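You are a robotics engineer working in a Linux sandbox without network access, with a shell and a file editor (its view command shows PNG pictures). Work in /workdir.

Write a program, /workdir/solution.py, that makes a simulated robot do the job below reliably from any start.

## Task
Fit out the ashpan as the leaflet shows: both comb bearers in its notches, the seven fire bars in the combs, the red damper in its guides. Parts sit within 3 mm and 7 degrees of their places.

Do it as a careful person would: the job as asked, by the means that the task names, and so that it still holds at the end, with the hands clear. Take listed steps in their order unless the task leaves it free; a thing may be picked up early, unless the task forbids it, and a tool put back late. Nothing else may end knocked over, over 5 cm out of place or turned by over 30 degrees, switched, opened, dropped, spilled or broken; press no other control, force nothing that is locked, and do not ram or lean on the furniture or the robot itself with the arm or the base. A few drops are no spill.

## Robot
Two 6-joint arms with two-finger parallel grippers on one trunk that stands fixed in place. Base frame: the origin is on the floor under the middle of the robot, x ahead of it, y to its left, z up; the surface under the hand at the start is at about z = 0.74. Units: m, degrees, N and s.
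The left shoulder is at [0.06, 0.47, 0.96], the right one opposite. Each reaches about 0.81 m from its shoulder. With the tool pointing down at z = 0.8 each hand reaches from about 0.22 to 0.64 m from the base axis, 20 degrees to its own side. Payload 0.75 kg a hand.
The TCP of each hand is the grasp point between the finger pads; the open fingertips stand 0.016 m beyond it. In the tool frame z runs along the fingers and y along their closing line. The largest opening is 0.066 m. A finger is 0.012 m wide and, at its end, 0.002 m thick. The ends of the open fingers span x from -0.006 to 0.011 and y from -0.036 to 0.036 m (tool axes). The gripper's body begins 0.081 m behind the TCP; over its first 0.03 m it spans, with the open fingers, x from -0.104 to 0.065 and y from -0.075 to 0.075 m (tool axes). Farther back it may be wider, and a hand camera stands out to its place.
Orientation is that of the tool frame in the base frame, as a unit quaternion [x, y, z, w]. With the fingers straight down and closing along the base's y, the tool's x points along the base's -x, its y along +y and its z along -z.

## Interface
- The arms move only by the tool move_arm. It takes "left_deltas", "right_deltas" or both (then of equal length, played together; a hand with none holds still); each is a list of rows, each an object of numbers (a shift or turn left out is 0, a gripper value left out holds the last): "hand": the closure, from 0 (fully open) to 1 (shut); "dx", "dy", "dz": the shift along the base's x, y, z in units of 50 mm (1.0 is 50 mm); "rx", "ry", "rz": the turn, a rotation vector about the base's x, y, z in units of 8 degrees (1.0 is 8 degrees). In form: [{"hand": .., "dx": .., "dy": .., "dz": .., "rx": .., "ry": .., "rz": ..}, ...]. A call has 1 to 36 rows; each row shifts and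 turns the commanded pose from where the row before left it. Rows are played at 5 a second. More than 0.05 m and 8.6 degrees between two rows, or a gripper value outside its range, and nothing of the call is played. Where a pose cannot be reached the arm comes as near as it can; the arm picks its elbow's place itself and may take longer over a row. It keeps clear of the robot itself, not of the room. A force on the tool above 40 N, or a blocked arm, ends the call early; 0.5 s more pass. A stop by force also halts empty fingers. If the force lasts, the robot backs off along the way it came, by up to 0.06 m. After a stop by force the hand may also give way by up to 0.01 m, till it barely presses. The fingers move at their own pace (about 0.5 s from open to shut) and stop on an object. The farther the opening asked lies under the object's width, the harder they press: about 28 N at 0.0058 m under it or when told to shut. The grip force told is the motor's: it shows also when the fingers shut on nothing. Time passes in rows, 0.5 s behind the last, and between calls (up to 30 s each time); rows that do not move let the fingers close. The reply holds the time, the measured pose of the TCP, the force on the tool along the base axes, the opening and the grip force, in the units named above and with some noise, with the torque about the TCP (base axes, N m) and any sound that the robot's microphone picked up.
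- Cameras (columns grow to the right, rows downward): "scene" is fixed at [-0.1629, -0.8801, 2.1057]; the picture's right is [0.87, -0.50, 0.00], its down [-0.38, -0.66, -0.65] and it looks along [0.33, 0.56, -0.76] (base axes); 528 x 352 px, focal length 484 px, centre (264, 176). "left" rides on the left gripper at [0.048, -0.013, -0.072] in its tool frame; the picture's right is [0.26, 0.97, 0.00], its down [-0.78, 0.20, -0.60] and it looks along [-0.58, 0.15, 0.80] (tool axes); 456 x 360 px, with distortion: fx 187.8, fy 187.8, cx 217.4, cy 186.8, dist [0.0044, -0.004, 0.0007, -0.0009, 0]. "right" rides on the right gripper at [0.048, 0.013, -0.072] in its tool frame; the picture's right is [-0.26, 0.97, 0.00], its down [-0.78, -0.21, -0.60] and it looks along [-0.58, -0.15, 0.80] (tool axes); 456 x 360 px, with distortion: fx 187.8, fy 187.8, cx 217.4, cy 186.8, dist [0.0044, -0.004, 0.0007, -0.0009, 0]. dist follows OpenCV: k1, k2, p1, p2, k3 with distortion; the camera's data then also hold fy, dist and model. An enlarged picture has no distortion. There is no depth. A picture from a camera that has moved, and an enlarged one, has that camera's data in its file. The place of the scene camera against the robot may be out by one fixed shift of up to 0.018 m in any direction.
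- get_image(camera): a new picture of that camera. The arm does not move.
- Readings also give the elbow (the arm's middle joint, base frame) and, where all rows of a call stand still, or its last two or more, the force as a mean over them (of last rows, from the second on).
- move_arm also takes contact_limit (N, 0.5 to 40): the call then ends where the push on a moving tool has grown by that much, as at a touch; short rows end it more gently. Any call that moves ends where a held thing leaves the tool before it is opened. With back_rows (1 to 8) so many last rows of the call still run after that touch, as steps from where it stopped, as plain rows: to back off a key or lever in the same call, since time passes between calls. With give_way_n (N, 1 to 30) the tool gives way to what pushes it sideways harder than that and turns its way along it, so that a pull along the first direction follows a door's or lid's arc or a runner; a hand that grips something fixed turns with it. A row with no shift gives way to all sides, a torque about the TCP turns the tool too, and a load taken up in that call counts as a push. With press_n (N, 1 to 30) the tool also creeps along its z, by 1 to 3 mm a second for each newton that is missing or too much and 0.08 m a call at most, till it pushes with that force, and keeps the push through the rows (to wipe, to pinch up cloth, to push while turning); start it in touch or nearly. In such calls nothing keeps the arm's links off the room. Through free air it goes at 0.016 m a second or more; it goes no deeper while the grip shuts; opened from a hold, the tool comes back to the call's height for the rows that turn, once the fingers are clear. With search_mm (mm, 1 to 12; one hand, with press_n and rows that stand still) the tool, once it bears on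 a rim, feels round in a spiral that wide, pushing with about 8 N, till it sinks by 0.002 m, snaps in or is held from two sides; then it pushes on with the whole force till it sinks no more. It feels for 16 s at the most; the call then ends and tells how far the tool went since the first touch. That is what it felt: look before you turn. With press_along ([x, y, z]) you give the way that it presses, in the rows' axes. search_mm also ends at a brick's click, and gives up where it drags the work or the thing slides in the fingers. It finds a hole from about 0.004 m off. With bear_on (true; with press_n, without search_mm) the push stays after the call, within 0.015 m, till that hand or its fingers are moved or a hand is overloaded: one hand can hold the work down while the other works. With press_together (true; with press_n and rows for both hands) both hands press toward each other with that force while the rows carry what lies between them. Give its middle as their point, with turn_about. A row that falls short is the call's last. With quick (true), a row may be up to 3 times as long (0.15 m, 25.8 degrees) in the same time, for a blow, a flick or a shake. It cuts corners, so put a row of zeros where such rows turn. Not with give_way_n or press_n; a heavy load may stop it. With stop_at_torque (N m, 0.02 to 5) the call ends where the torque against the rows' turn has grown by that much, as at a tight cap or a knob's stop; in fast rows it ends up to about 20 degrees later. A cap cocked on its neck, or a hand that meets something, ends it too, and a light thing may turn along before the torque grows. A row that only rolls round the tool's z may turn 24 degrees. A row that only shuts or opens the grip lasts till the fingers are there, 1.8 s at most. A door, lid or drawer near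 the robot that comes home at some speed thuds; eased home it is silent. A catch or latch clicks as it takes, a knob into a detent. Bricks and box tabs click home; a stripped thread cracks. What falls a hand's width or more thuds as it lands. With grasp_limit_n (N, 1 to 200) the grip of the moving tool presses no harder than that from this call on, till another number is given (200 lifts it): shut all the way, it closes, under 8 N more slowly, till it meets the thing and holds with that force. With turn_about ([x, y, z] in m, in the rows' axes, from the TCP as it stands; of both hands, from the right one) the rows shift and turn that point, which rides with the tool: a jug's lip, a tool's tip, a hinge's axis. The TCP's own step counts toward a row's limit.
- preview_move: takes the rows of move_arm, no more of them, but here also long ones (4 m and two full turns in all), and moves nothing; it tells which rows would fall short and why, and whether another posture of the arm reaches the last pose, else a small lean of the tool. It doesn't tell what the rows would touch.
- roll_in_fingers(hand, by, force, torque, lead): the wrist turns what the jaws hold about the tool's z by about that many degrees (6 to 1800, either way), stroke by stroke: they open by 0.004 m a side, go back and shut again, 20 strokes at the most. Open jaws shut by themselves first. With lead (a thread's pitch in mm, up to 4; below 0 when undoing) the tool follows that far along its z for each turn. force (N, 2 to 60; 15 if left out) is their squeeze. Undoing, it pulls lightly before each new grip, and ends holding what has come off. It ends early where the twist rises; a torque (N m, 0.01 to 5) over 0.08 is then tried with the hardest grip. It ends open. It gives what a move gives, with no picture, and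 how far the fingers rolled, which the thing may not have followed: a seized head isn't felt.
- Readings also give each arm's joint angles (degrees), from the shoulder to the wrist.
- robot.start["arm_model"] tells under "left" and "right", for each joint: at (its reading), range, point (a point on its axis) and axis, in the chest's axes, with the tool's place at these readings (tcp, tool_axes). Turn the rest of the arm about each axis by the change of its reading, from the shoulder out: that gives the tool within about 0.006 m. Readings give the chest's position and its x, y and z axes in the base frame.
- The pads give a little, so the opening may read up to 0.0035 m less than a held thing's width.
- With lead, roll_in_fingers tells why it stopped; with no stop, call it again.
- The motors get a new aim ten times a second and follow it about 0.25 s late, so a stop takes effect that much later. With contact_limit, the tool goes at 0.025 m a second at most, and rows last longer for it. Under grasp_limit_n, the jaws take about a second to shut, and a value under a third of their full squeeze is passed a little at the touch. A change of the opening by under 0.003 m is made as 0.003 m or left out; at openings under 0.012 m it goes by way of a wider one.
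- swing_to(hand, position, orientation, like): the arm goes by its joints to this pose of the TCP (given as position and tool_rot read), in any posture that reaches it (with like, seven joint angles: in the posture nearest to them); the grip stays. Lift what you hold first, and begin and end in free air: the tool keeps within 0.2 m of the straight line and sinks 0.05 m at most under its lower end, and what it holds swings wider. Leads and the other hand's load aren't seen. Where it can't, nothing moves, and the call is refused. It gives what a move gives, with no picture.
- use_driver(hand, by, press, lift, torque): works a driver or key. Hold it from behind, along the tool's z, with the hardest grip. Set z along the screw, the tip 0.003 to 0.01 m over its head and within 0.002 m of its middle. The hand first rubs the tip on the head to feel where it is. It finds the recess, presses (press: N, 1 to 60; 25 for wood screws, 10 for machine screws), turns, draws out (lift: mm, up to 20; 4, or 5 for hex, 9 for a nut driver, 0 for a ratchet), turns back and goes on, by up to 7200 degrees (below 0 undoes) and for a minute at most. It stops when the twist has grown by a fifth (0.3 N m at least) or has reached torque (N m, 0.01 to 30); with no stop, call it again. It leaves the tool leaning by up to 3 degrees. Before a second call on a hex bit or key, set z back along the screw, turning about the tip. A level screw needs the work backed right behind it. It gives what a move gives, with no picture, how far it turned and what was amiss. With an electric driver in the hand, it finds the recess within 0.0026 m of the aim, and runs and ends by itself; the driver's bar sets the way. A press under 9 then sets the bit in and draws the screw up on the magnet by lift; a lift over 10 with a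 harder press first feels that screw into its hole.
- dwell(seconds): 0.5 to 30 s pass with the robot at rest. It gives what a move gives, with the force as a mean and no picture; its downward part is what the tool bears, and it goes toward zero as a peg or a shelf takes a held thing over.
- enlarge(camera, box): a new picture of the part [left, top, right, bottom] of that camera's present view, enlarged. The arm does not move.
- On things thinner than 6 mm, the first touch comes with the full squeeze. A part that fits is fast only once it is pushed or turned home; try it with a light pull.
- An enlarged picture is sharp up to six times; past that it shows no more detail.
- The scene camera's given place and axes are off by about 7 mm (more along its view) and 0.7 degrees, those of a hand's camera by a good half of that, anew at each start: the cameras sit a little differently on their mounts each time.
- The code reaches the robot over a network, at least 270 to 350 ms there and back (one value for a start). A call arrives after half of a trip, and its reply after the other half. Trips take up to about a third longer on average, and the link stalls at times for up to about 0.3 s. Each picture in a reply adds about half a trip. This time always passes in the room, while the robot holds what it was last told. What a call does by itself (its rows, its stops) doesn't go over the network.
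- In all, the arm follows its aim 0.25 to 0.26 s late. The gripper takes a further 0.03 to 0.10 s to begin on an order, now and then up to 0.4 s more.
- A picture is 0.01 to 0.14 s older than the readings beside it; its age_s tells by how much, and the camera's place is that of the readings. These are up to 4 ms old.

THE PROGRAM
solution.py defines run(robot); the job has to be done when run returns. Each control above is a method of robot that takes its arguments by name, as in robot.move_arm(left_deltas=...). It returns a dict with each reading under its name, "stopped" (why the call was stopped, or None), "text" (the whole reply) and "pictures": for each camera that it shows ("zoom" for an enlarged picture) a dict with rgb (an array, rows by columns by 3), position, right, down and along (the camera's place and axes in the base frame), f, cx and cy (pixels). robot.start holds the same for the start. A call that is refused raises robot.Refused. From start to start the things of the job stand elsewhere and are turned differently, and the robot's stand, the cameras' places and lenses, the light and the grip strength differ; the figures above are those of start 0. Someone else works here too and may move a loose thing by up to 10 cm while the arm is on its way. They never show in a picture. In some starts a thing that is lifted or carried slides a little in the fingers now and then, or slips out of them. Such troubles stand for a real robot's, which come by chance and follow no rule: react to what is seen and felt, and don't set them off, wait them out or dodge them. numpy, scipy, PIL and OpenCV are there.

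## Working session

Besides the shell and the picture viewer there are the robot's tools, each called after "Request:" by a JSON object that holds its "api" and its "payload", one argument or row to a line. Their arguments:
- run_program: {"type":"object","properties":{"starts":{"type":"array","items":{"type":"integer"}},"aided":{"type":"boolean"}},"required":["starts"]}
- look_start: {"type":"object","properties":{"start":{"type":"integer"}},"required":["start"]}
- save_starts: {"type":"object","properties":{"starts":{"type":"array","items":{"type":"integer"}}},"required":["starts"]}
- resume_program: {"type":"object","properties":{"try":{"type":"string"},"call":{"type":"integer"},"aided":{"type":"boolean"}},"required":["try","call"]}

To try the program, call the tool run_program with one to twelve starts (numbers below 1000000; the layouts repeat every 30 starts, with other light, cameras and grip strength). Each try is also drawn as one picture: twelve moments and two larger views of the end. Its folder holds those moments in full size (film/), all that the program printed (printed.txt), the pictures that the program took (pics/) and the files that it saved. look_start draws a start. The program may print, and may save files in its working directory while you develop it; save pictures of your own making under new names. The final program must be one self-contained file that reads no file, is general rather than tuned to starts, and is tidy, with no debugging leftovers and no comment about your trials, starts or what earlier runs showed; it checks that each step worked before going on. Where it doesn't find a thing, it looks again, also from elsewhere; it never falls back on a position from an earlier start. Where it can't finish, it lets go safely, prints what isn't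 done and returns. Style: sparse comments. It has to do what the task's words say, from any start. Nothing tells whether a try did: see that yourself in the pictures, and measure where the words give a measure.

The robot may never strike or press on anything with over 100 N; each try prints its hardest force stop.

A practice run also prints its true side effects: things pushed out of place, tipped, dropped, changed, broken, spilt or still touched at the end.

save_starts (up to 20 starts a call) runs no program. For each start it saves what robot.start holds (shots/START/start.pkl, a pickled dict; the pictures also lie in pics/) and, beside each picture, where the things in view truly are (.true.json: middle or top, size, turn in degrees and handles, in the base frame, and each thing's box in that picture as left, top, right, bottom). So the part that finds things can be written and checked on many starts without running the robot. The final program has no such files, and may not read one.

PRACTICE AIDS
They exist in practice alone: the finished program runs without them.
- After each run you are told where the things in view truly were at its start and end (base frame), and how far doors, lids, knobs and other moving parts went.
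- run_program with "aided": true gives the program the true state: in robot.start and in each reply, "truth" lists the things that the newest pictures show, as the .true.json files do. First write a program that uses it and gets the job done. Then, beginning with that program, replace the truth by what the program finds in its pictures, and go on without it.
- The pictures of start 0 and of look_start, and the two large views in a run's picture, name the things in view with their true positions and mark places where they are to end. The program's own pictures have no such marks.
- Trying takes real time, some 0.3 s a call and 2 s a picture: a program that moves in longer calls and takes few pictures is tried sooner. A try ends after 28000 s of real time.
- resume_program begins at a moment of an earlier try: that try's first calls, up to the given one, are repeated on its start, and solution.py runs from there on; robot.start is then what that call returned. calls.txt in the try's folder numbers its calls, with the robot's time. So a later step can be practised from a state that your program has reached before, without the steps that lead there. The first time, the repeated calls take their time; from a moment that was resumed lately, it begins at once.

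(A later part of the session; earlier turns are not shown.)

View /workdir/v/a.png

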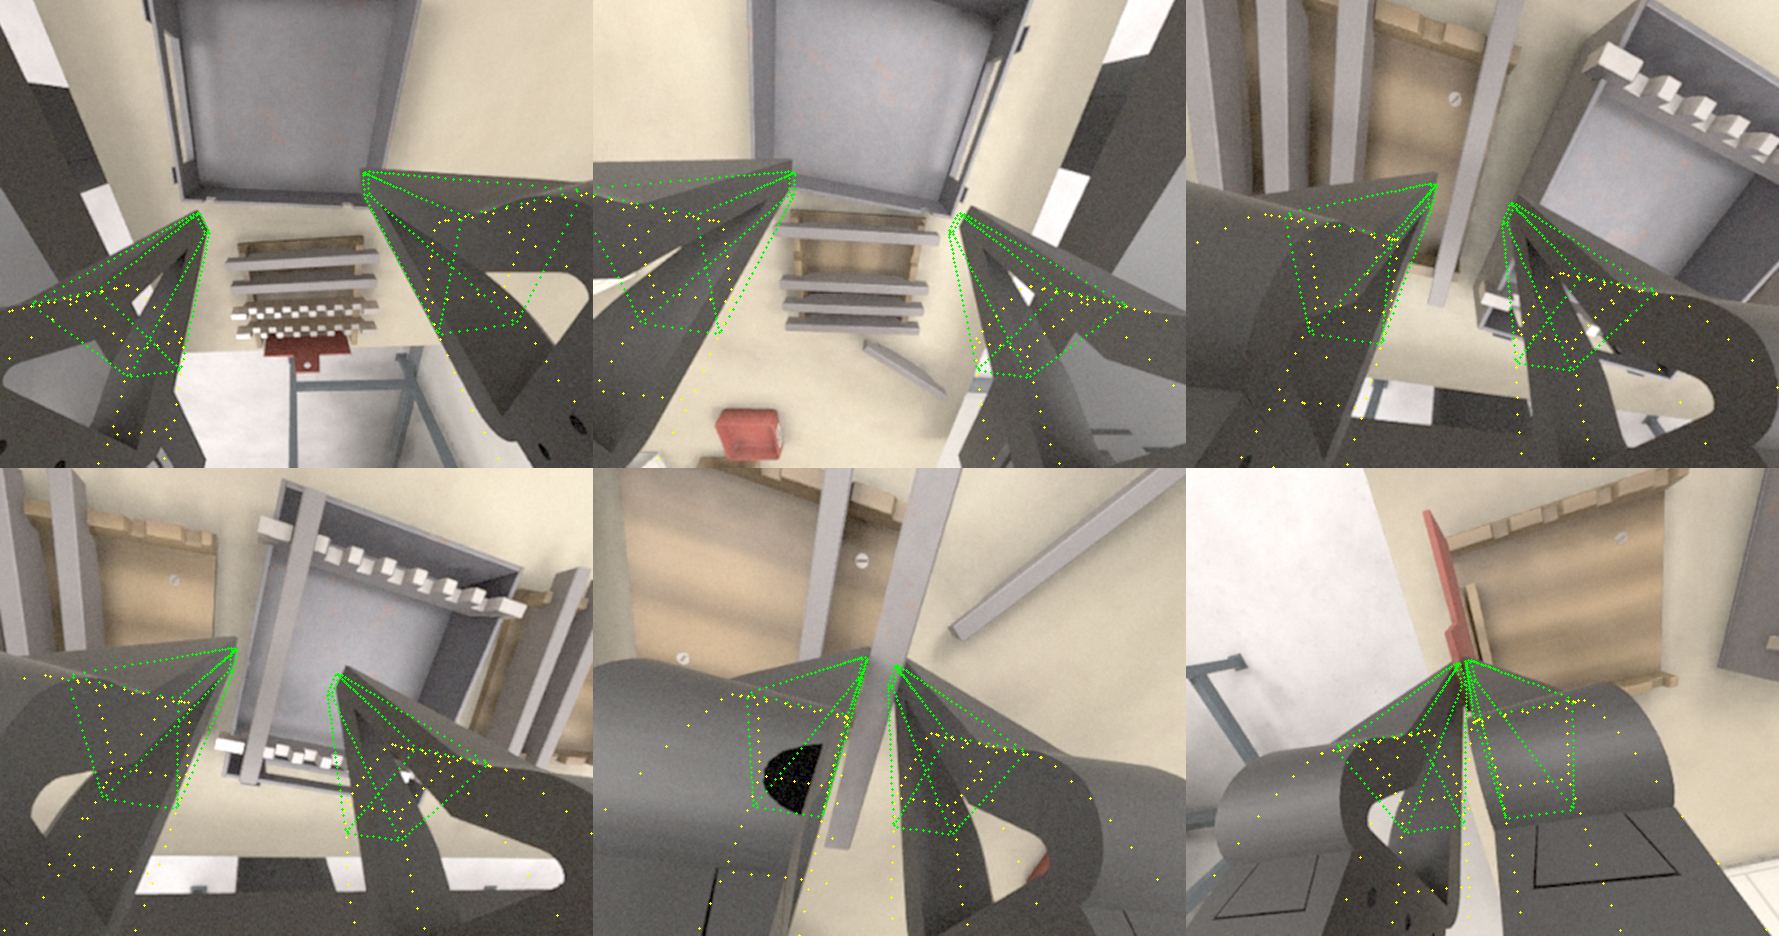

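View /workdir/v/b.png

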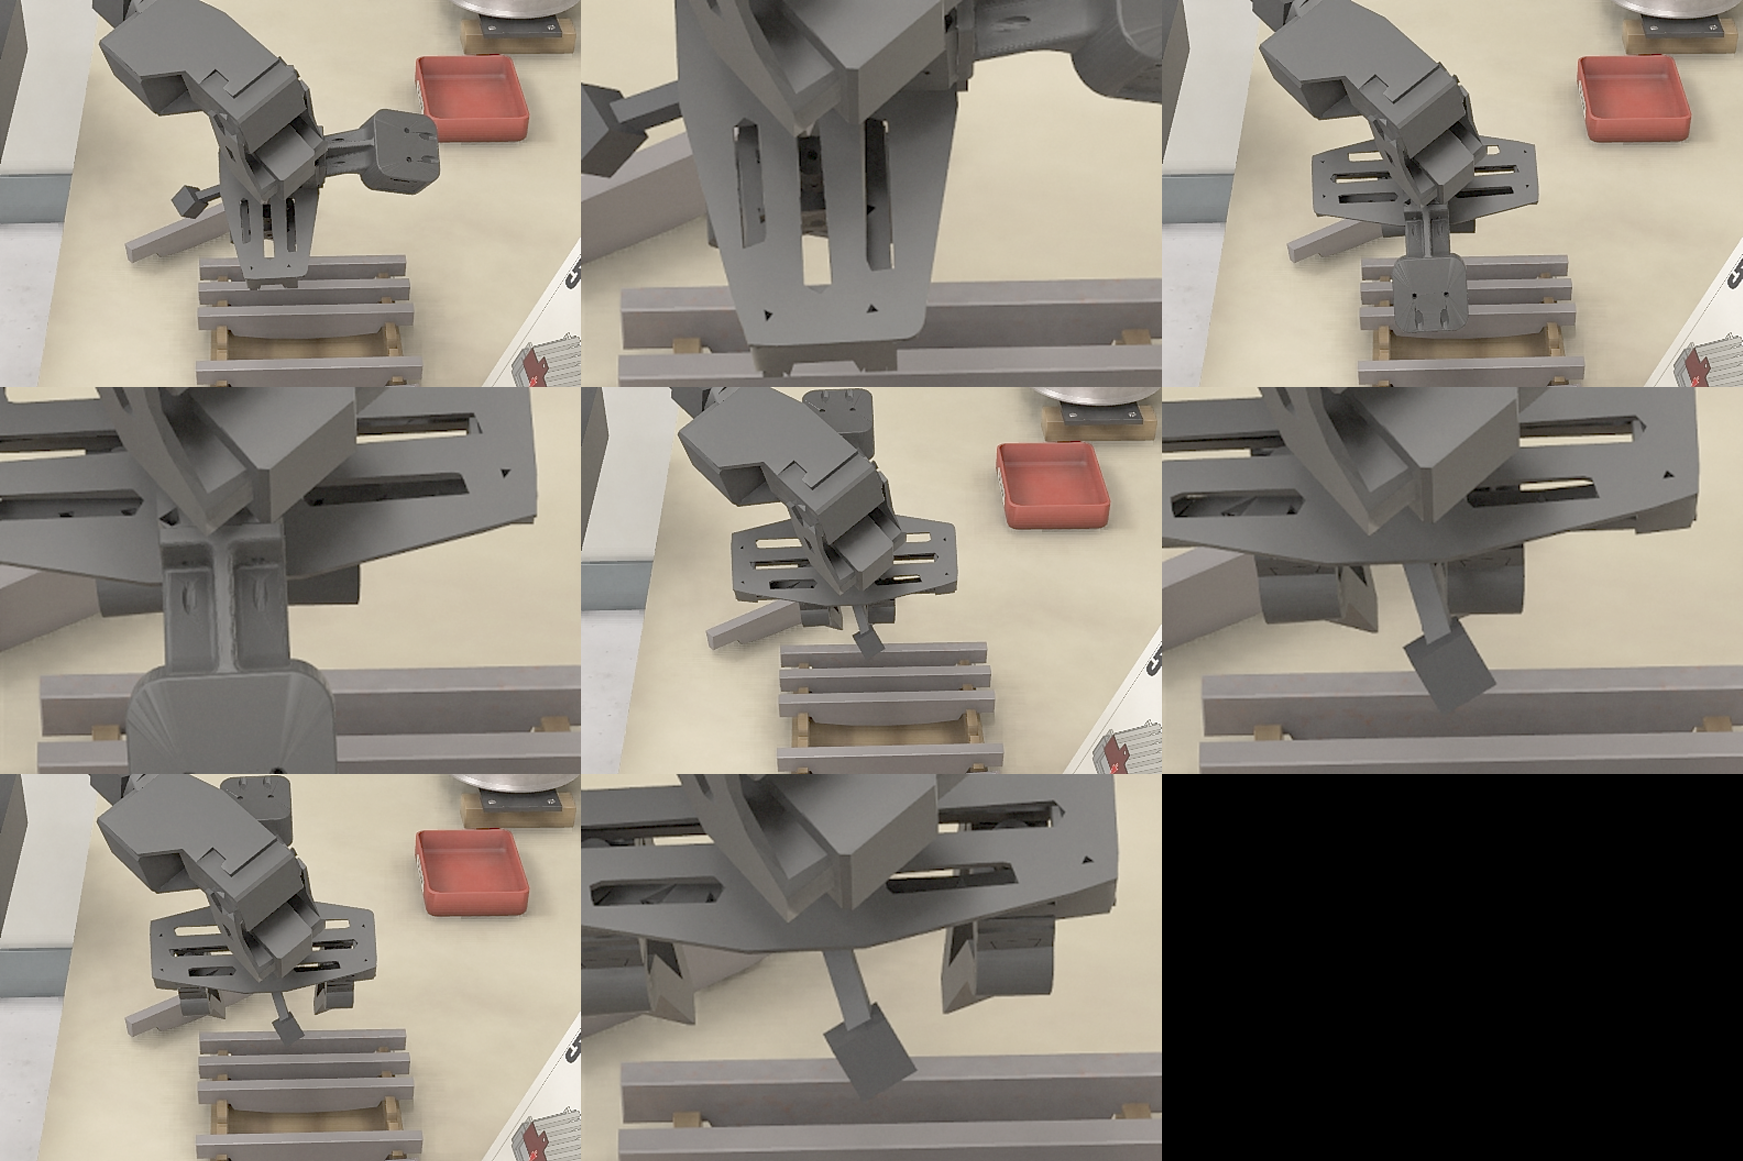

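```bash
cd /workdir && wc -l lib/*.py *.py && cat mk.sh && cat lib/a_geom.py lib/b_belief.py
```

```text
   200 lib/a_geom.py
   226 lib/b_belief.py
   173 lib/c_arm.py
    83 lib/d_rig.py
    61 lib/e_route.py
   143 lib/g_plan.py
   110 lib/j_job.py
    15 an1.py
    26 an2.py
    28 an3.py
    11 an4.py
    15 an5.py
     6 an6.py
     9 an7.py
    23 cal1.py
    40 cal2.py
    16 chk1.py
    98 dev_ba.py
    67 dev_ba2.py
    13 dev_ba3.py
   150 dev_cad.py
    39 dev_hooks.py
    23 dev_rect.py
    19 dev_truth.py
    25 devlog.py
    26 fing1.py
    72 fing2.py
    22 hand_ov.py
     1 layouts.py
    14 mktruth.py
    16 mont.py
     6 ov.py
    18 plot.py
   996 sol.py
  1095 solution.py
    30 t_ekf.py
    21 t_plan.py
    11 tools_layouts.py
    15 x_first.py
    22 x_servo.py
    20 x_servo2.py
    32 x_servo3.py
    30 x_servo4.py
    24 x_survey.py
  4090 total
#!/bin/bash
# mk.sh [extra files] : builds sol.py (library only) and solution.py
cd /workdir; cat lib/[a-z]_*.py > sol.py; cat sol.py "$@" > solution.py
"""Fit out the ashpan: two comb bearers, seven fire bars, then the damper.

Models of the parts are matched to the edges in the hand cameras' pictures. One Kalman filter holds the
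places of all things and the errors of both arms, so every look also calibrates the arm that took it.
"""
import itertools

import cv2
import numpy as np
from scipy.linalg import block_diag
from scipy.ndimage import maximum_filter1d
from scipy.optimize import linear_sum_assignment
from scipy.spatial import ConvexHull, cKDTree
from scipy.spatial.transform import Rotation

MM, DEG = 0.001, np.pi / 180
TABLE = 0.74
RANDOM = np.random.default_rng(0)


class Setback(Exception):
    """A step did not work; the job takes a new look and plans again."""


# ---------------------------------------------------------------- poses

def pose(shift=(0, 0, 0), turn=(0, 0, 0)):
    T = np.eye(4)
    T[:3, :3] = cv2.Rodrigues(np.array(turn, float))[0]
    T[:3, 3] = shift
    return T


def invert(T):
    out = np.eye(4)
    out[:3, :3], out[:3, 3] = T[:3, :3].T, -T[:3, :3].T @ T[:3, 3]
    return out


def apply(T, points):
    return points @ T[:3, :3].T + T[:3, 3]


def raised(T, height):
    return pose((0, 0, height)) @ T


def step_between(A, B):
    """Shift and rotation vector, in the outer axes, that take pose A to pose B."""
    return np.r_[B[:3, 3] - A[:3, 3], Rotation.from_matrix(B[:3, :3] @ A[:3, :3].T).as_rotvec()]


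def adjoint(T):
    R, out = T[:3, :3], np.zeros((6, 6))
    out[:3, :3] = out[3:, 3:] = R
    out[:3, 3:] = np.cross(T[:3, 3], R.T).T
    return out


def unit(v):
    return v / np.maximum(np.linalg.norm(v, axis=-1, keepdims=True), 1e-12)


def spread(shift, turn):
    """Standard deviations of a pose, from millimetres and degrees."""
    return np.r_[np.ones(3) * shift * MM, np.ones(3) * turn * DEG]


# ---------------------------------------------------------------- shapes, as unions of convex pieces in mm

class Shape:
    def __init__(self, pieces, spacing=2 * MM):
        self.pieces = [np.array(p, float) * MM for p in pieces]
        planes, lines = [], []
        for v in self.pieces:
            faces = ConvexHull(v).equations
            faces = faces[np.unique(faces.round(5), axis=0, return_index=True)[1]]
            on = np.abs(v @ faces[:, :3].T + faces[:, 3]) < 1e-7
            planes.append(faces)
            lines += [(v[i], v[j]) for i, j in itertools.combinations(range(len(v)), 2) if (on[i] & on[j]).sum() > 1]
        most = max(map(len, planes))
        self.planes = np.array([np.vstack([f] + [f[:1]] * (most - len(f))) for f in planes])
        self.low, self.high = np.vstack(self.pieces).min(0), np.vstack(self.pieces).max(0)
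        self.sample_edges(lines, spacing)

    def sample_edges(self, lines, spacing):
        around = (np.arange(24)[:, None] + 0.37) * np.pi / 12
        rows = []
        for k, (a, b) in enumerate(lines):
            n = max(1, round(np.linalg.norm(b - a) / spacing))
            along = unit(b - a)
            across = unit(np.cross(along, (0.3, 0.5, 0.8)))
            ring = 0.05 * MM * (np.cos(around) * across + np.sin(around) * np.cross(along, across))
            points = a + (np.arange(n)[:, None] + 0.5) / n * (b - a)
            solid = (self.distance((points[:, None] + ring).reshape(-1, 3)) < 1e-9).reshape(n, 24).sum(1)
            rows += [np.r_[p, (b - a) / n, k, s] for p, s in zip(points, solid) if s < 24 and abs(s - 12) > 1]
        rows = np.array(rows)
        rows = rows[np.sort(np.unique(rows[:, :3].round(4), axis=0, return_index=True)[1])]
        self.points, self.steps, self.line, self.convex = rows[:, :3], rows[:, 3:6], rows[:, 6], rows[:, 7] < 12
        self.rank = np.arange(len(rows)) * 0.618034 % 1
        self.cloud = np.vstack([self.points[self.convex][::2]] + self.pieces)

    def distance(self, points):
        return (self.planes[:, :, :3] @ points.T + self.planes[:, :, 3:]).max(1).min(0)

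    def cast(self, origin, rays):
        """How far along each ray the shape is met, in ray lengths."""
        out = np.full(len(rays), np.inf)
        with np.errstate(all='ignore'):
            a, b = (self.low - origin) / rays, (self.high - origin) / rays
            near = np.minimum(a, b).max(1) <= np.maximum(a, b).min(1)
            slope = self.planes[:, :, :3] @ rays[near].T
            t = -(self.planes[:, :, :3] @ origin + self.planes[:, :, 3])[:, :, None] / slope
        enter, leave = np.where(slope < 0, t, -np.inf).max(1), np.where(slope >= 0, t, np.inf).min(1)
        out[near] = np.where((enter < leave) & (enter > 0), enter, np.inf).min(0)
        return out


def clearance(first, second, limit):
    """Least distance, up to limit, between two lists of (shape, pose)."""
    for (a, A), (b, B) in itertools.product(first, second):
        centres = apply(A, (a.low + a.high) / 2) - apply(B, (b.low + b.high) / 2)
        if np.linalg.norm(centres) - (np.linalg.norm(a.high - a.low) + np.linalg.norm(b.high - b.low)) / 2 > limit:
            continue
        for mover, solid, T in ((a, b, invert(B) @ A), (b, a, invert(A) @ B)):
            points = apply(T, mover.cloud)
            points = points[((points > solid.low - limit) & (points < solid.high + limit)).all(1)]
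            if len(points):
                limit = min(limit, solid.distance(points).min())
    return limit


def box(x0, x1, y0, y1, z0, z1):
    return np.array(list(itertools.product((x0, x1), (y0, y1), (z0, z1))), float)


def slab_xz(outline, y0, y1):
    return np.array([(x, y, z) for x, z in outline for y in (y0, y1)], float)


def slab_yz(outline, x0, x1):
    return np.array([(x, y, z) for y, z in outline for x in (x0, x1)], float)


def mirrored(pieces, axis):
    return pieces + [p * np.where(np.arange(3) == axis, -1, 1) for p in pieces]


def teeth(slots, end, floor, top, narrow, wide):
    """Outlines of the teeth that stand between tapered slots."""
    feet = [-end] + [s + d for s in slots for d in (-narrow, narrow)] + [end]
    tops = [-end] + [s + d for s in slots for d in (-wide, wide)] + [end]
    return [[(feet[i], floor), (feet[i + 1], floor), (tops[i + 1], top), (tops[i], top)] for i in range(0, len(feet), 2)]


def pan_pieces():
    side = [box(78.2, 81, -91, 91, 0, 40), box(48.2, 78.2, -91, -88.2, 12, 38.6),
            box(58, 66, -95.6, -91, 3.8, 42), box(51, 66, -98.1, -95.6, 3.8, 43.5)]
    side += mirrored([slab_yz([(69.8, 40), (91, 40), (91, 50), (71.2, 50), (69.8, 48.3)], 78.2, 81)], 1)
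    side.append(slab_yz([(s * y, z) for y, z in ((60.2, 40), (60.2, 48.3), (58.8, 50)) for s in (-1, 1)], 78.2, 81))
    return mirrored(side, 0) + [box(-78.2, 78.2, -88.2, 88.2, 0, 3), box(-78.2, 78.2, 88.2, 91, 0, 50),
                                box(-78.2, 78.2, -91, -88.2, 0, 12), box(-78.2, 78.2, -91, -88.2, 38.6, 50),
                                box(-66, 66, -98.1, -91, 0, 3.8)]


def bar_pieces():
    outlines = [(85, 0), (85, 15)], [(60, 15), (57, 22.5), (28.5, 26.6), (3, 28)]
    return [[(a * x, b * (6 - z / 7), -z) for x, z in o for a in (-1, 1) for b in (-1, 1)] for o in outlines]


def bearer_pieces():
    back = [box(-88, 88, -4, 4, -14.5, -9), slab_xz([(-76.8, -14.5), (76.8, -14.5), (72.6, -25), (-72.6, -25)], -4, 4)]
    return back + [slab_xz(t, -4, 4) for t in teeth(range(-63, 64, 21), 88, -9, 0, 4.5, 6.9)]


def damper_pieces():
    plate = [(s * x, z) for x, z in ((57, -24), (57, -64), (53.5, -68)) for s in (-1, 1)]
    return [slab_xz(plate, -1.5, 1.5), box(-16, 16, -1.5, 1.5, -24, 0)]


def rack_pieces():
    rail = [box(62, 70, -78, 78, 8, 22)] + [slab_yz(t, 62, 70) for t in teeth(range(-66, 67, 33), 78, 22, 28, 4.2, 6.2)]
    return mirrored(rail, 0) + [box(-76, 76, -80, 80, 0, 8)]


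def finger_pieces(side):
    wedge = [(x, y, 16) for x in (-1.2, 8.6) for y in (0, 1.8)] + [(x, y, -34) for x in (-19.1, 18.7) for y in (5, 23.8)]
    return [np.array(wedge) * (1, side, 1)]


SHAPES = {'pan': Shape(pan_pieces()), 'rack': Shape(rack_pieces()), 'bar': Shape(bar_pieces()),
          'bearer': Shape(bearer_pieces()), 'damper': Shape(damper_pieces())}
FINGERS = {s: Shape(finger_pieces(s)) for s in (-1, 1)}
KNUCKLES = {s: Shape([slab_xz([(12, -26), (21, -38), (23, -50), (23, -81), (-24, -81), (-24, -48), (-16, -26)],
                              5 * s, 25 * s)], 4 * MM) for s in (-1, 1)}
PALM = Shape([box(-28, 28, -75, 75, -112, -81), box(28, 70, -25, 25, -102, -70), box(-115, -25, -25, 25, -162, -98),
              box(-30, 30, -30, 30, -225, -112)], 4 * MM)
FOREARM = Shape([box(-25, 300, -32, 32, -25, 25)], 8 * MM)
UPPER_ARM = Shape([box(-25, 75, -35, 35, -25, 320)], 8 * MM)
TIP = np.array([3.7, 0, 16]) * MM


# ---------------------------------------------------------------- what is known, and how well

class Belief:
    """Kalman filter over the errors of all frames, six values to a frame."""
    SIZE = 6 * 40

    def __init__(self):
        self.frames = []
        self.P = np.zeros((self.SIZE, self.SIZE))

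    def update(self, A, S, H, found):
        """Take in a pose error `found` with prior covariance S, information H and Jacobian A."""
        PA = self.P @ A.T
        change = PA @ np.linalg.solve(S, found)
        self.P -= PA @ np.linalg.solve(np.eye(6) + H @ S, H) @ PA.T
        self.P = (self.P + self.P.T) / 2
        for frame in self.frames:
            frame.nudge(change[frame.slot])


class Frame:
    def __init__(self, belief, parent, local, sigma):
        self.belief, self.slot = belief, slice(6 * len(belief.frames), 6 * len(belief.frames) + 6)
        belief.frames.append(self)
        self.reset(parent, local, sigma)

    def reset(self, parent, local, sigma):
        self.parent, self.local = parent, local
        self.belief.P[self.slot] = self.belief.P[:, self.slot] = 0
        self.loosen(sigma)

    def loosen(self, sigma, axes=np.eye(6)):
        self.belief.P[self.slot, self.slot] += (axes * sigma ** 2) @ axes.T

    def nudge(self, change):
        self.local = self.local @ pose(change[:3], change[3:])

    def pose(self):
        return self.parent.pose() @ self.local if self.parent else self.local

    def twists(self):
        return adjoint(self.pose())

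    def jacobian(self):
        J = self.parent.jacobian() if self.parent else np.zeros((6, Belief.SIZE))
        J[:, self.slot] += self.twists()
        return J

    def against(self, other):
        """Jacobian of this frame's error against another frame, in its own axes."""
        return adjoint(invert(self.pose())) @ (self.jacobian() - (other.jacobian() if other else 0))

    def doubt(self, other):
        A = self.against(other)
        return np.sqrt(np.diag(A @ self.belief.P @ A.T))

    def attach(self, parent):
        """Go with another parent from now on, keeping the pose and what is known about it."""
        A = np.eye(Belief.SIZE)
        A[self.slot] = self.against(parent)
        self.belief.P = A @ self.belief.P @ A.T
        self.parent, self.local = parent, invert(parent.pose()) @ self.pose() if parent else self.pose()


class Thing(Frame):
    def __init__(self, belief, kind):
        super().__init__(belief, None, np.eye(4), np.zeros(6))
        self.kind, self.shape = kind, SHAPES[kind]
        self.known, self.support, self.failures = False, None, 0

    def solid(self):
        return self.shape, self.pose()


# ---------------------------------------------------------------- pictures

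class Picture:
    def __init__(self, data):
        self.f, self.centre = data['f'], np.array([data['cx'], data['cy']])
        rgb = data['rgb']
        if 'dist' in data:
            K = np.array([[self.f, 0, data['cx'] - 0.5], [0, data['fy'], data['cy'] - 0.5], [0, 0, 1]])
            maps = cv2.initUndistortRectifyMap(K, np.array(data['dist']), None, K, rgb.shape[1::-1], cv2.CV_32FC1)
            rgb = cv2.remap(rgb, *maps, cv2.INTER_CUBIC, borderMode=cv2.BORDER_REPLICATE)
        self.rgb = rgb
        self.size = np.array(rgb.shape[1::-1])
        self.smooth = cv2.GaussianBlur(rgb.astype(np.float32), (0, 0), 0.7)
        self.log = cv2.GaussianBlur(np.log(rgb.astype(np.float32) + 25), (0, 0), 0.9)
        self.free = np.ones(rgb.shape[:2], bool)
        self.told = pose(data['position'], Rotation.from_matrix(
            np.array([data['right'], data['down'], data['along']]).T).as_rotvec())

    def project(self, points):
        return points[..., :2] / np.maximum(points[..., 2:], MM) * self.f + self.centre

    def shows(self, points, masked=True):
        u = self.project(points)
        ok = (points[:, 2] > 0.02) & ((u > 4) & (u < self.size - 4)).all(1)
        if masked:
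            ok[ok] = self.free[u[ok, 1].astype(int), u[ok, 0].astype(int)]
        return ok

    def mask(self, solids, margin):
        """Mark as hidden what these solids, given in the camera's frame, cover."""
        cover = np.zeros(self.free.shape, np.uint8)
        for shape, T in solids:
            for piece in shape.pieces:
                v = apply(T, piece)
                cuts = [a + (b - a) * (a[2] - 5 * MM) / (a[2] - b[2])
                        for a in v[v[:, 2] > 5 * MM] for b in v[v[:, 2] <= 5 * MM]]
                if (v[:, 2] > 5 * MM).any():
                    corners = self.project(np.vstack([v[v[:, 2] > 5 * MM]] + cuts))
                    cv2.fillConvexPoly(cover, cv2.convexHull(corners.astype(np.int32)), 1)
        self.free = cv2.dilate(cover, np.ones((2 * margin + 1,) * 2, np.uint8)) == 0

    def gradients(self, image, u, normal, reach, outward):
        """Contrast across and along each edge point, at the offsets -reach..reach along its normal."""
        across = np.arange(-reach - 1, reach + 2)[None, :, None, None] * normal[:, None, None]
        along = np.array([-1.5, 0, 1.5])[:, None] * (normal[:, ::-1] * (1, -1))[:, None, None]
        at = (u[:, None, None] + across + along - 0.5).astype(np.float32)
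        values = cv2.remap(image, at.reshape(len(u), -1, 2), None, cv2.INTER_LINEAR, borderMode=cv2.BORDER_REPLICATE)
        values = values.reshape(*at.shape[:3], 3)
        rise = (values[:, 2:] - values[:, :-2]).mean(2) / 2
        if outward:
            rise = np.maximum(rise, 0)
        return np.linalg.norm(rise, axis=-1), np.linalg.norm(values[:, 1:-1, 2] - values[:, 1:-1, 0], axis=-1) / 3


class Edges:
    """The edge points of some solids that a picture should show, kept in the axes of one frame."""

    def __init__(self, picture, seen_from, solids, others, outline=False):
        """solids are given in that frame, others in the camera's; seen_from is the frame's pose in the camera's."""
        self.picture, self.outline = picture, outline
        blockers = [(s, invert(T)) for s, T in others + [(s, seen_from @ T) for s, T in solids]]
        parts = []
        for k, (shape, T) in enumerate(solids):
            P, D = apply(seen_from @ T, shape.points), shape.steps @ (seen_from @ T)[:3, :3].T
            length = np.linalg.norm(picture.project(P + D) - picture.project(P), axis=1)
            keep = np.flatnonzero(picture.shows(P, not outline) & (shape.rank < length / 2.5))
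            if outline:
                keep = keep[shape.points[keep, 2] > -22 * MM]
                side = unit(np.cross(D, P))[keep] * 0.2 * MM
                own = invert(seen_from @ T)
                hits = [np.isfinite(shape.cast(own[:3, 3], (P[keep] + s * side) @ own[:3, :3].T)) for s in (1, -1)]
                D[keep[hits[1]]] *= -1
                keep = keep[hits[0] != hits[1]]
            for blocker, B in blockers:
                keep = keep[blocker.cast(B[:3, 3], P[keep] @ B[:3, :3].T) > 0.998]
            parts.append(np.c_[apply(T, shape.points[keep]), D[keep] @ seen_from[:3, :3], shape.line[keep] + 1000 * k,
                               shape.convex[keep]])
        rows = np.vstack(parts)
        self.points, self.along, self.convex = rows[:, :3], unit(rows[:, 3:6]), rows[:, 7] > 0
        self.line = np.unique(rows[:, 6], return_inverse=True)[1]
        self.count = len(rows)

    def linearize(self, T):
        """Pixels, normals and the Jacobian of the offsets along them by the frame's error."""
        P = apply(T, self.points)
        u = self.picture.project(P)
        tangent = unit(self.picture.project(P + self.along @ T[:3, :3].T * 1e-4) - u)
        normal = tangent[:, ::-1] * (-1, 1)
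        g = np.c_[normal, -(normal * P[:, :2]).sum(1) / P[:, 2]] * (self.picture.f / P[:, 2:]) @ T[:3, :3]
        return u, normal, np.c_[g, np.cross(self.points, g)]

    def search(self, T, S):
        """The error, within the covariance S, that puts most points on edges."""
        pick = RANDOM.permutation(self.count)[:400]
        u, normal, J = (a[pick] for a in self.linearize(T))
        sigma = np.percentile(np.sqrt(((J @ S) * J).sum(1)), 90)
        if sigma < 0.8:
            return np.zeros(6)
        reach = int(min(45, 3.5 * sigma + 3))
        across, along = self.picture.gradients(self.picture.log, u, normal, reach, self.outline)
        peaks = np.maximum(0, across ** 2 - 6 * along ** 2) / (across ** 2 + 0.03 ** 2)
        peaks *= across >= maximum_filter1d(across, 3, axis=1)
        L = np.linalg.cholesky(S)
        J = J @ L
        tries = RANDOM.normal(size=(2000, 6)) * RANDOM.uniform(0.3, 1.5, (2000, 1))
        for blur in [b for b in (6, 4, 3, 2, 1.4) if b < sigma] + [1]:
            reward = np.max([np.roll(peaks, k, 1) * np.exp(-0.5 * (k / blur) ** 2)
                             for k in range(-int(2 * blur), int(2 * blur) + 1)], 0)
            reward -= reward.mean(1, keepdims=True)
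            reward[:, [0, -1]] = 0
            jitter = np.linalg.cholesky(np.linalg.inv(6 * J.T @ J / len(J) / blur ** 2 + 4 * np.eye(6)))
            for _ in range(3):
                offsets = np.clip(np.rint(tries @ J.T + reach), 0, 2 * reach).astype(int)
                merit = reward[np.arange(len(J)), offsets].mean(1) - 0.003 * (tries ** 2).sum(1)
                best = tries[np.argsort(-merit)[:40]]
                tries = np.vstack([best, np.repeat(best, 10, 0) + RANDOM.normal(size=(400, 6)) @ jitter.T])
        return L @ tries[0]

    def match(self, u, normal, radius):
        """Offset of the nearest clear edge from each point, and its quality from 0 to 1."""
        reach = int(radius) + 2
        across, along = self.picture.gradients(self.picture.smooth, u, normal, reach, self.outline)
        before, mid, after = across[:, :-2], across[:, 1:-1], across[:, 2:]
        peak = (mid >= after) & (mid > before) & (mid > 2.5 * along[:, 1:-1]) & (mid > 2.5)
        offset = np.arange(1 - reach, reach) + 0.5 * (before - after) / np.minimum(before - 2 * mid + after, -1e-6)
        quality = peak * mid / (mid + 5) * np.maximum(0, 1 - (offset / radius) ** 2) ** 2
        best = np.arange(len(u)), quality.argmax(1)
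        return np.where(quality[best] > 0, offset[best], 0), quality[best]

    def crowded(self, u, normal):
        """Points with another edge so close beside them that the two blur together."""
        a, b = cKDTree(u).query_pairs(5, output_type='ndarray').T
        apart = np.abs(((u[a] - u[b]) * normal[a]).sum(1))
        close = (np.abs((normal[a] * normal[b]).sum(1)) > 0.9) & (apart > 0.3) & (apart < 3)
        return np.isin(np.arange(len(u)), np.r_[a[close], b[close]])

    def fit(self, T, S):
        """Returns the frame's error, the information on it and how well the picture supports it."""
        found, prior = self.search(T, S), np.linalg.inv(S)
        crowded = self.crowded(*self.linearize(T)[:2])
        for radius in (3, 2.5, 2, 1.5, 1.5):
            u, normal, J = self.linearize(T @ pose(found[:3], found[3:]))
            offset, quality = self.match(u, normal, radius)
            weight = quality * np.where(crowded, 1, 6)
            weight /= 1 + np.bincount(self.line, weight)[self.line] * np.where(crowded, 0.5, 0.15) ** 2
            H = J.T @ (J * weight[:, None])
            found = np.linalg.solve(prior + H, H @ found + J.T @ (weight * offset))
        self.quality, self.alone = quality, ~crowded
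        weight = np.where(self.convex, 1, 0.2) * np.where(crowded, 0.5, 1)
        return found, H, np.average(np.minimum(1, quality / 0.4), weights=weight)
```

```bash
cd /workdir && cat lib/c_arm.py lib/d_rig.py
```

```text
# ---------------------------------------------------------------- arms

UPPER, OFFSET, FORE, HAND = 0.3, 0.06, 0.3, 0.2
TOOL_AXES = pose((HAND, 0, 0), (0, np.pi / 2, 0))
MOUNTS = {'left': pose((0.0481, -0.0128, -0.0717), (-0.5433, -0.4187, 1.2633)),
          'right': pose((0.0481, 0.0128, -0.0717), (-0.4479, -0.5826, 1.7585))}
JOINT_AXES = (2, 1, 1, 0, 1, 0)
WIDEST = 0.066
MASSES = {'bar': 0.1, 'bearer': 0.1, 'damper': 0.05}


def joint_frames(q):
    """The frame of each joint and of the tool, from the shoulder."""
    shifts = (0, 0, 0), (0, 0, 0), (OFFSET, 0, UPPER), (0, 0, 0), (FORE, 0, 0), (0, 0, 0)
    frames = [np.eye(4)]
    for shift, axis, angle in zip(shifts, JOINT_AXES, q - np.array([0, 0, np.pi / 2, 0, 0, 0])):
        frames.append(frames[-1] @ pose(shift, np.eye(3)[axis] * angle))
    return frames[1:] + [frames[-1] @ TOOL_AXES]


def joint_twists(frames, about):
    axes = np.array([F[:3, k] for F, k in zip(frames, JOINT_AXES)])
    return np.vstack([np.cross(axes, about - np.array([F[:3, 3] for F in frames[:6]])).T, axes.T])


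def joint_angles(T):
    """Angles that put the tool at T from the shoulder, elbow up; out of reach the arm is straight."""
    W = T @ invert(TOOL_AXES)
    x, y, z = W[:3, 3]
    upper, crank = np.hypot(UPPER, OFFSET), np.arctan2(OFFSET, UPPER)
    bend = np.arccos(np.clip((x * x + y * y + z * z - upper ** 2 - FORE ** 2) / (2 * upper * FORE), -1, 1))
    lift = np.arctan2(np.hypot(x, y), z) - np.arctan2(FORE * np.sin(bend), upper + FORE * np.cos(bend))
    swing = np.arctan2(y, x)
    M = (pose(turn=(0, np.pi / 2 - lift - bend, 0)) @ pose(turn=(0, 0, -swing)) @ W)[:3, :3]
    return np.array([swing, lift - crank, bend + crank, np.arctan2(M[1, 0], -M[2, 0]),
                     np.arccos(np.clip(M[0, 0], -1, 1)), np.arctan2(M[0, 1], M[0, 2])])


class Joints(Frame):
    """The chain from shoulder to tool; its six errors are the offsets of the joint readings."""

    def __init__(self, belief, parent):
        super().__init__(belief, parent, None, np.array([0.7, 1, 1, 2, 2.5, 2.5]) * DEG)
        self.q, self.offset = np.zeros(6), np.zeros(6)

    def nudge(self, change):
        self.offset = self.offset + change

    def frames(self, q):
        base = self.parent.pose()
        return [base @ F for F in joint_frames(q + self.offset)]

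    def pose(self):
        return self.frames(self.q)[-1]

    def twists(self):
        return joint_twists(self.frames(self.q), np.zeros(3))


class Lag:
    """Learns how far each joint stays behind its command, through weight and friction."""
    BAND = np.array([0.32, 0.8, 0.42, 0.2, 0.25, 0.22]) * DEG
    GIVE = np.array([0, -0.115, -0.12, -0.8, -0.8, 0]) * DEG
    LEAST_STEP = np.array([0.06, 0.08, 0.14, 0.14, 0.16, 0.16]) * DEG

    def __init__(self):
        self.gain = np.c_[np.zeros(6), self.GIVE, self.BAND]
        self.P = np.diag(np.c_[0.3 * self.BAND, 0.2 * self.GIVE, 0.25 * self.BAND].ravel() ** 2)

    @staticmethod
    def terms(q, way, load):
        frames = joint_frames(q)
        masses = ((2, 0.93, apply(frames[1], np.array([0.02, 0, 0.2]))), (3, 0.8, apply(frames[2], np.array([0.15, 0, 0]))),
                  (6, 1.15, apply(frames[6], np.array([-0.008, 0, -0.125]))), (6, load, frames[6][:3, 3]))
        torque = sum(-9.81 * m * joint_twists(frames, at)[2] * (np.arange(6) < n) for n, m, at in masses)
        return np.c_[np.ones(6), torque, way]

    def command(self, q, way, load):
        return q + (self.gain * self.terms(q, way, load)).sum(1)

    def learn(self, goal, reached, way, load, travel):
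        frames = joint_frames(goal)
        noise = np.linalg.pinv(joint_twists(frames, frames[-1][:3, 3]) / spread(0.6, 0.2)[:, None])
        R = noise @ noise.T + np.diag(np.where(np.abs(way) < 1, DEG, 0.06 * DEG) ** 2)
        A = block_diag(*self.terms(goal, way, load))
        self.P += np.diag(np.outer(self.BAND * min(0.06, 0.02 + travel / 2), (1, 0, 0.5)).ravel() ** 2)
        K = self.P @ A.T @ np.linalg.inv(A @ self.P @ A.T + R)
        self.gain += (K @ np.clip(goal - reached, -0.7 * DEG, 0.7 * DEG)).reshape(6, 3)
        self.P -= K @ A @ self.P


class Arm:
    LOW = np.array([-100, -60, 27, -120, 15, -168]) * DEG
    HIGH = np.array([100, 66, 165, 120, 120, 168]) * DEG

    def __init__(self, belief, start, side):
        self.side, self.sign = side, 1 if side == 'left' else -1
        self.mirror = np.array([-self.sign, 1, 1, -self.sign, 1, -self.sign])
        self.shoulder = pose(np.add(start['arm_model'][side]['point'][1], start['chest position']))
        self.joints = Joints(belief, Frame(belief, None, self.shoulder, spread(8, 0.3)))
        self.tool = Frame(belief, self.joints, np.eye(4), spread((0.5, 0.5, 1), 0.1))
        self.camera = Frame(belief, self.tool, MOUNTS[side], spread(4, 0.4))
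        self.lag, self.bias = Lag(), np.zeros(3)
        self.commanded = self.held = None
        self.read(start)

    def read(self, reply):
        """Joint angles from all readings together, which is finer than any one of them."""
        q = np.delete(reply[self.side + '_joint angles'], 2) * self.mirror * DEG
        told = pose(reply[self.side + '_position'] - self.bias, Rotation.from_quat(reply[self.side + '_tool_rot']).as_rotvec())
        told, frames = invert(self.shoulder) @ told, joint_frames(q)
        J = joint_twists(frames, frames[-1][:3, 3]) / spread(0.15, 0.07)[:, None]
        miss = step_between(frames[-1], told) / spread(0.15, 0.07)
        self.joints.q = q + np.linalg.solve(J.T @ J + np.eye(6) / (0.05 * DEG) ** 2, J.T @ miss)
        self.gap = reply[self.side + '_finger_gap']

    def read_picture(self, picture):
        told = invert(self.shoulder) @ picture.told @ invert(MOUNTS[self.side])
        self.bias += 0.2 * np.clip(self.nominal(self.joints.q)[:3, 3] - (self.shoulder @ told)[:3, 3], -MM / 2, MM / 2)
        self.joints.q = joint_angles(told)

    def nominal(self, q):
        return self.shoulder @ joint_frames(q)[-1]

    def pose_at(self, q):
        return self.joints.frames(q)[-1] @ self.tool.local

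    def solve(self, T):
        return joint_angles(invert(self.joints.parent.local) @ T @ invert(self.tool.local)) - self.joints.offset

    def allows(self, q, margin=0):
        stretch = q[2] + self.joints.offset[2] > self.LOW[2] + margin
        return stretch and (q > self.LOW + margin - (0, 0, 1, 0, 0, 0)).all() and (q < self.HIGH - margin).all()

    def load(self):
        return MASSES[self.held.kind] if self.held else 0

    def solids(self, q=None, gap=None):
        frames = self.joints.frames(self.joints.q if q is None else q)
        hand = hand_solids(frames[-1] @ self.tool.local, self.gap if gap is None else gap)
        return hand + [(FOREARM, frames[3]), (UPPER_ARM, frames[1])]

    def rows_to(self, q):
        goal = self.nominal(q)
        step = step_between(self.commanded, goal) / spread(50, 8)
        n = int(max(np.linalg.norm(step[:3]) / 0.98, np.linalg.norm(step[3:]) / 1.05)) + 1
        self.commanded = goal
        return [dict(zip(('dx', 'dy', 'dz', 'rx', 'ry', 'rz'), map(float, step / n)))] * n

    def rows(self, path, pace):
        """Rows along a path of joint angles, eased in and out, that push each joint through its friction."""
        path = np.array([self.joints.q] + list(path))
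        poses = [self.nominal(q) for q in path]
        steps = np.array([step_between(A, B) for A, B in zip(poses, poses[1:])])
        cost = np.maximum(np.linalg.norm(steps[:, :3], axis=1) / pace,
                          np.linalg.norm(steps[:, 3:], axis=1) / min(7.5 * DEG, 6 * pace))
        arc = np.r_[0, np.cumsum(cost + 1e-9)]
        count = int(arc[-1]) + 2
        speed = np.minimum(1, np.minimum(np.arange(1, count + 1) / 2, (np.arange(count, 0, -1) - 0.4) / 2.6))
        marks = np.cumsum(speed) / speed.sum() * arc[-1]
        stops = np.array([np.interp(marks, arc, joint) for joint in path.T]).T
        rows, way = [], np.zeros(6)
        for before, q in zip(np.vstack([path[:1], stops]), stops):
            way = np.clip(way + (q - before) / Lag.LEAST_STEP, -1, 1)
            rows += self.rows_to(self.lag.command(q, way, self.load()))
        self.aim = stops[-1], way, np.abs(path[-1] - path[0]).max()
        return rows + [{}]


def hand_solids(T, gap):
    return [(part[s], T @ pose((0, s * gap / 2, 0))) for part in (FINGERS, KNUCKLES) for s in (-1, 1)] + [(PALM, T)]


# ---------------------------------------------------------------- the robot as a whole

class Rig:
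    """Moves the arms and keeps the belief in line with the pictures."""
    SLACK = np.diag(spread(0.15, 0.1) ** 2)

    def __init__(self, robot):
        self.robot, self.belief = robot, Belief()
        self.arms = [Arm(self.belief, robot.start, side) for side in ('left', 'right')]
        self.things, self.backdrop = [], []

    def other(self, arm):
        return self.arms[arm is self.arms[0]]

    def read(self, reply):
        for arm in self.arms:
            arm.read(reply)
        return reply

    def take_command(self, arm):
        """Rows count from the last command, so give one outright at the start and after a stop."""
        q = arm.lag.command(arm.joints.q, np.zeros(6), arm.load())
        T = arm.nominal(q)
        self.read(self.robot.swing_to(hand=arm.side, position=T[:3, 3].tolist(),
                                      orientation=Rotation.from_matrix(T[:3, :3]).as_quat().tolist(),
                                      like=np.insert(q * arm.mirror / DEG, 2, 0).tolist()))
        arm.commanded = T

    def play(self, rows):
        count = max(map(len, rows.values()))
        for i in range(0, count, 36):
            deltas = {arm.side + '_deltas': (r + [{}] * count)[i:min(i + 36, count)] for arm, r in rows.items()}
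            stopped = self.read(self.robot.move_arm(**deltas))['stopped']
            if stopped:
                for arm in rows:
                    arm.commanded = None
                raise Setback(f'a move was stopped: {stopped}')

    def follow(self, paths, pace=0.035, free=True):
        for arm in paths:
            if arm.commanded is None:
                self.take_command(arm)
        self.play({arm: arm.rows(path, pace) for arm, path in paths.items()})
        for arm in paths:
            goal, way, travel = arm.aim
            arm.joints.loosen(np.full(6, 0.04 * DEG * np.sqrt(travel)))
            if free:
                arm.lag.learn(goal, arm.joints.q, way, arm.load(), travel)

    def set_gap(self, arm, gap):
        self.play({arm: [{'hand': float(np.clip(1 - gap / WIDEST, 0, 1))}]})

    def snap(self, arm):
        picture = Picture(self.robot.get_image(camera=arm.side)['pictures'][arm.side])
        arm.read_picture(picture)
        picture.arm, picture.q = arm, arm.joints.q
        self.measure_fingers(picture, arm)
        own, view = arm.solids(), invert(arm.camera.pose())
        picture.mask([(s, view @ T) for s, T in own[:4] + own[5:] + self.other(arm).solids()], 4)
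        return picture

    def measure_fingers(self, picture, arm):
        if arm.held is None and arm.gap > 0.02:
            seen = invert(arm.camera.local)
            edges = Edges(picture, seen, hand_solids(np.eye(4), arm.gap)[:2], [], outline=True)
            self.measure(arm.tool, arm.camera, edges, 0.6)

    def edges(self, picture, thing, members=()):
        view, T = invert(picture.arm.camera.pose()), thing.pose()
        others = [(t.shape, view @ t.pose()) for t in self.things if t.known and t is not thing and t not in members]
        return Edges(picture, view @ T, [(thing.shape, np.eye(4))] + [(m.shape, invert(T) @ m.pose()) for m in members], others)

    def measure(self, frame, camera, edges, enough):
        """Fit the frame to the picture and take the result in if it has enough support."""
        A = frame.against(camera)
        S = A @ self.belief.P @ A.T + self.SLACK
        found, H, support = edges.fit(invert(camera.pose()) @ frame.pose(), S)
        self.last = support, found @ np.linalg.solve(S, found), edges.count
        if support >= enough:
            self.belief.update(A, S, H, found)
        return support
```

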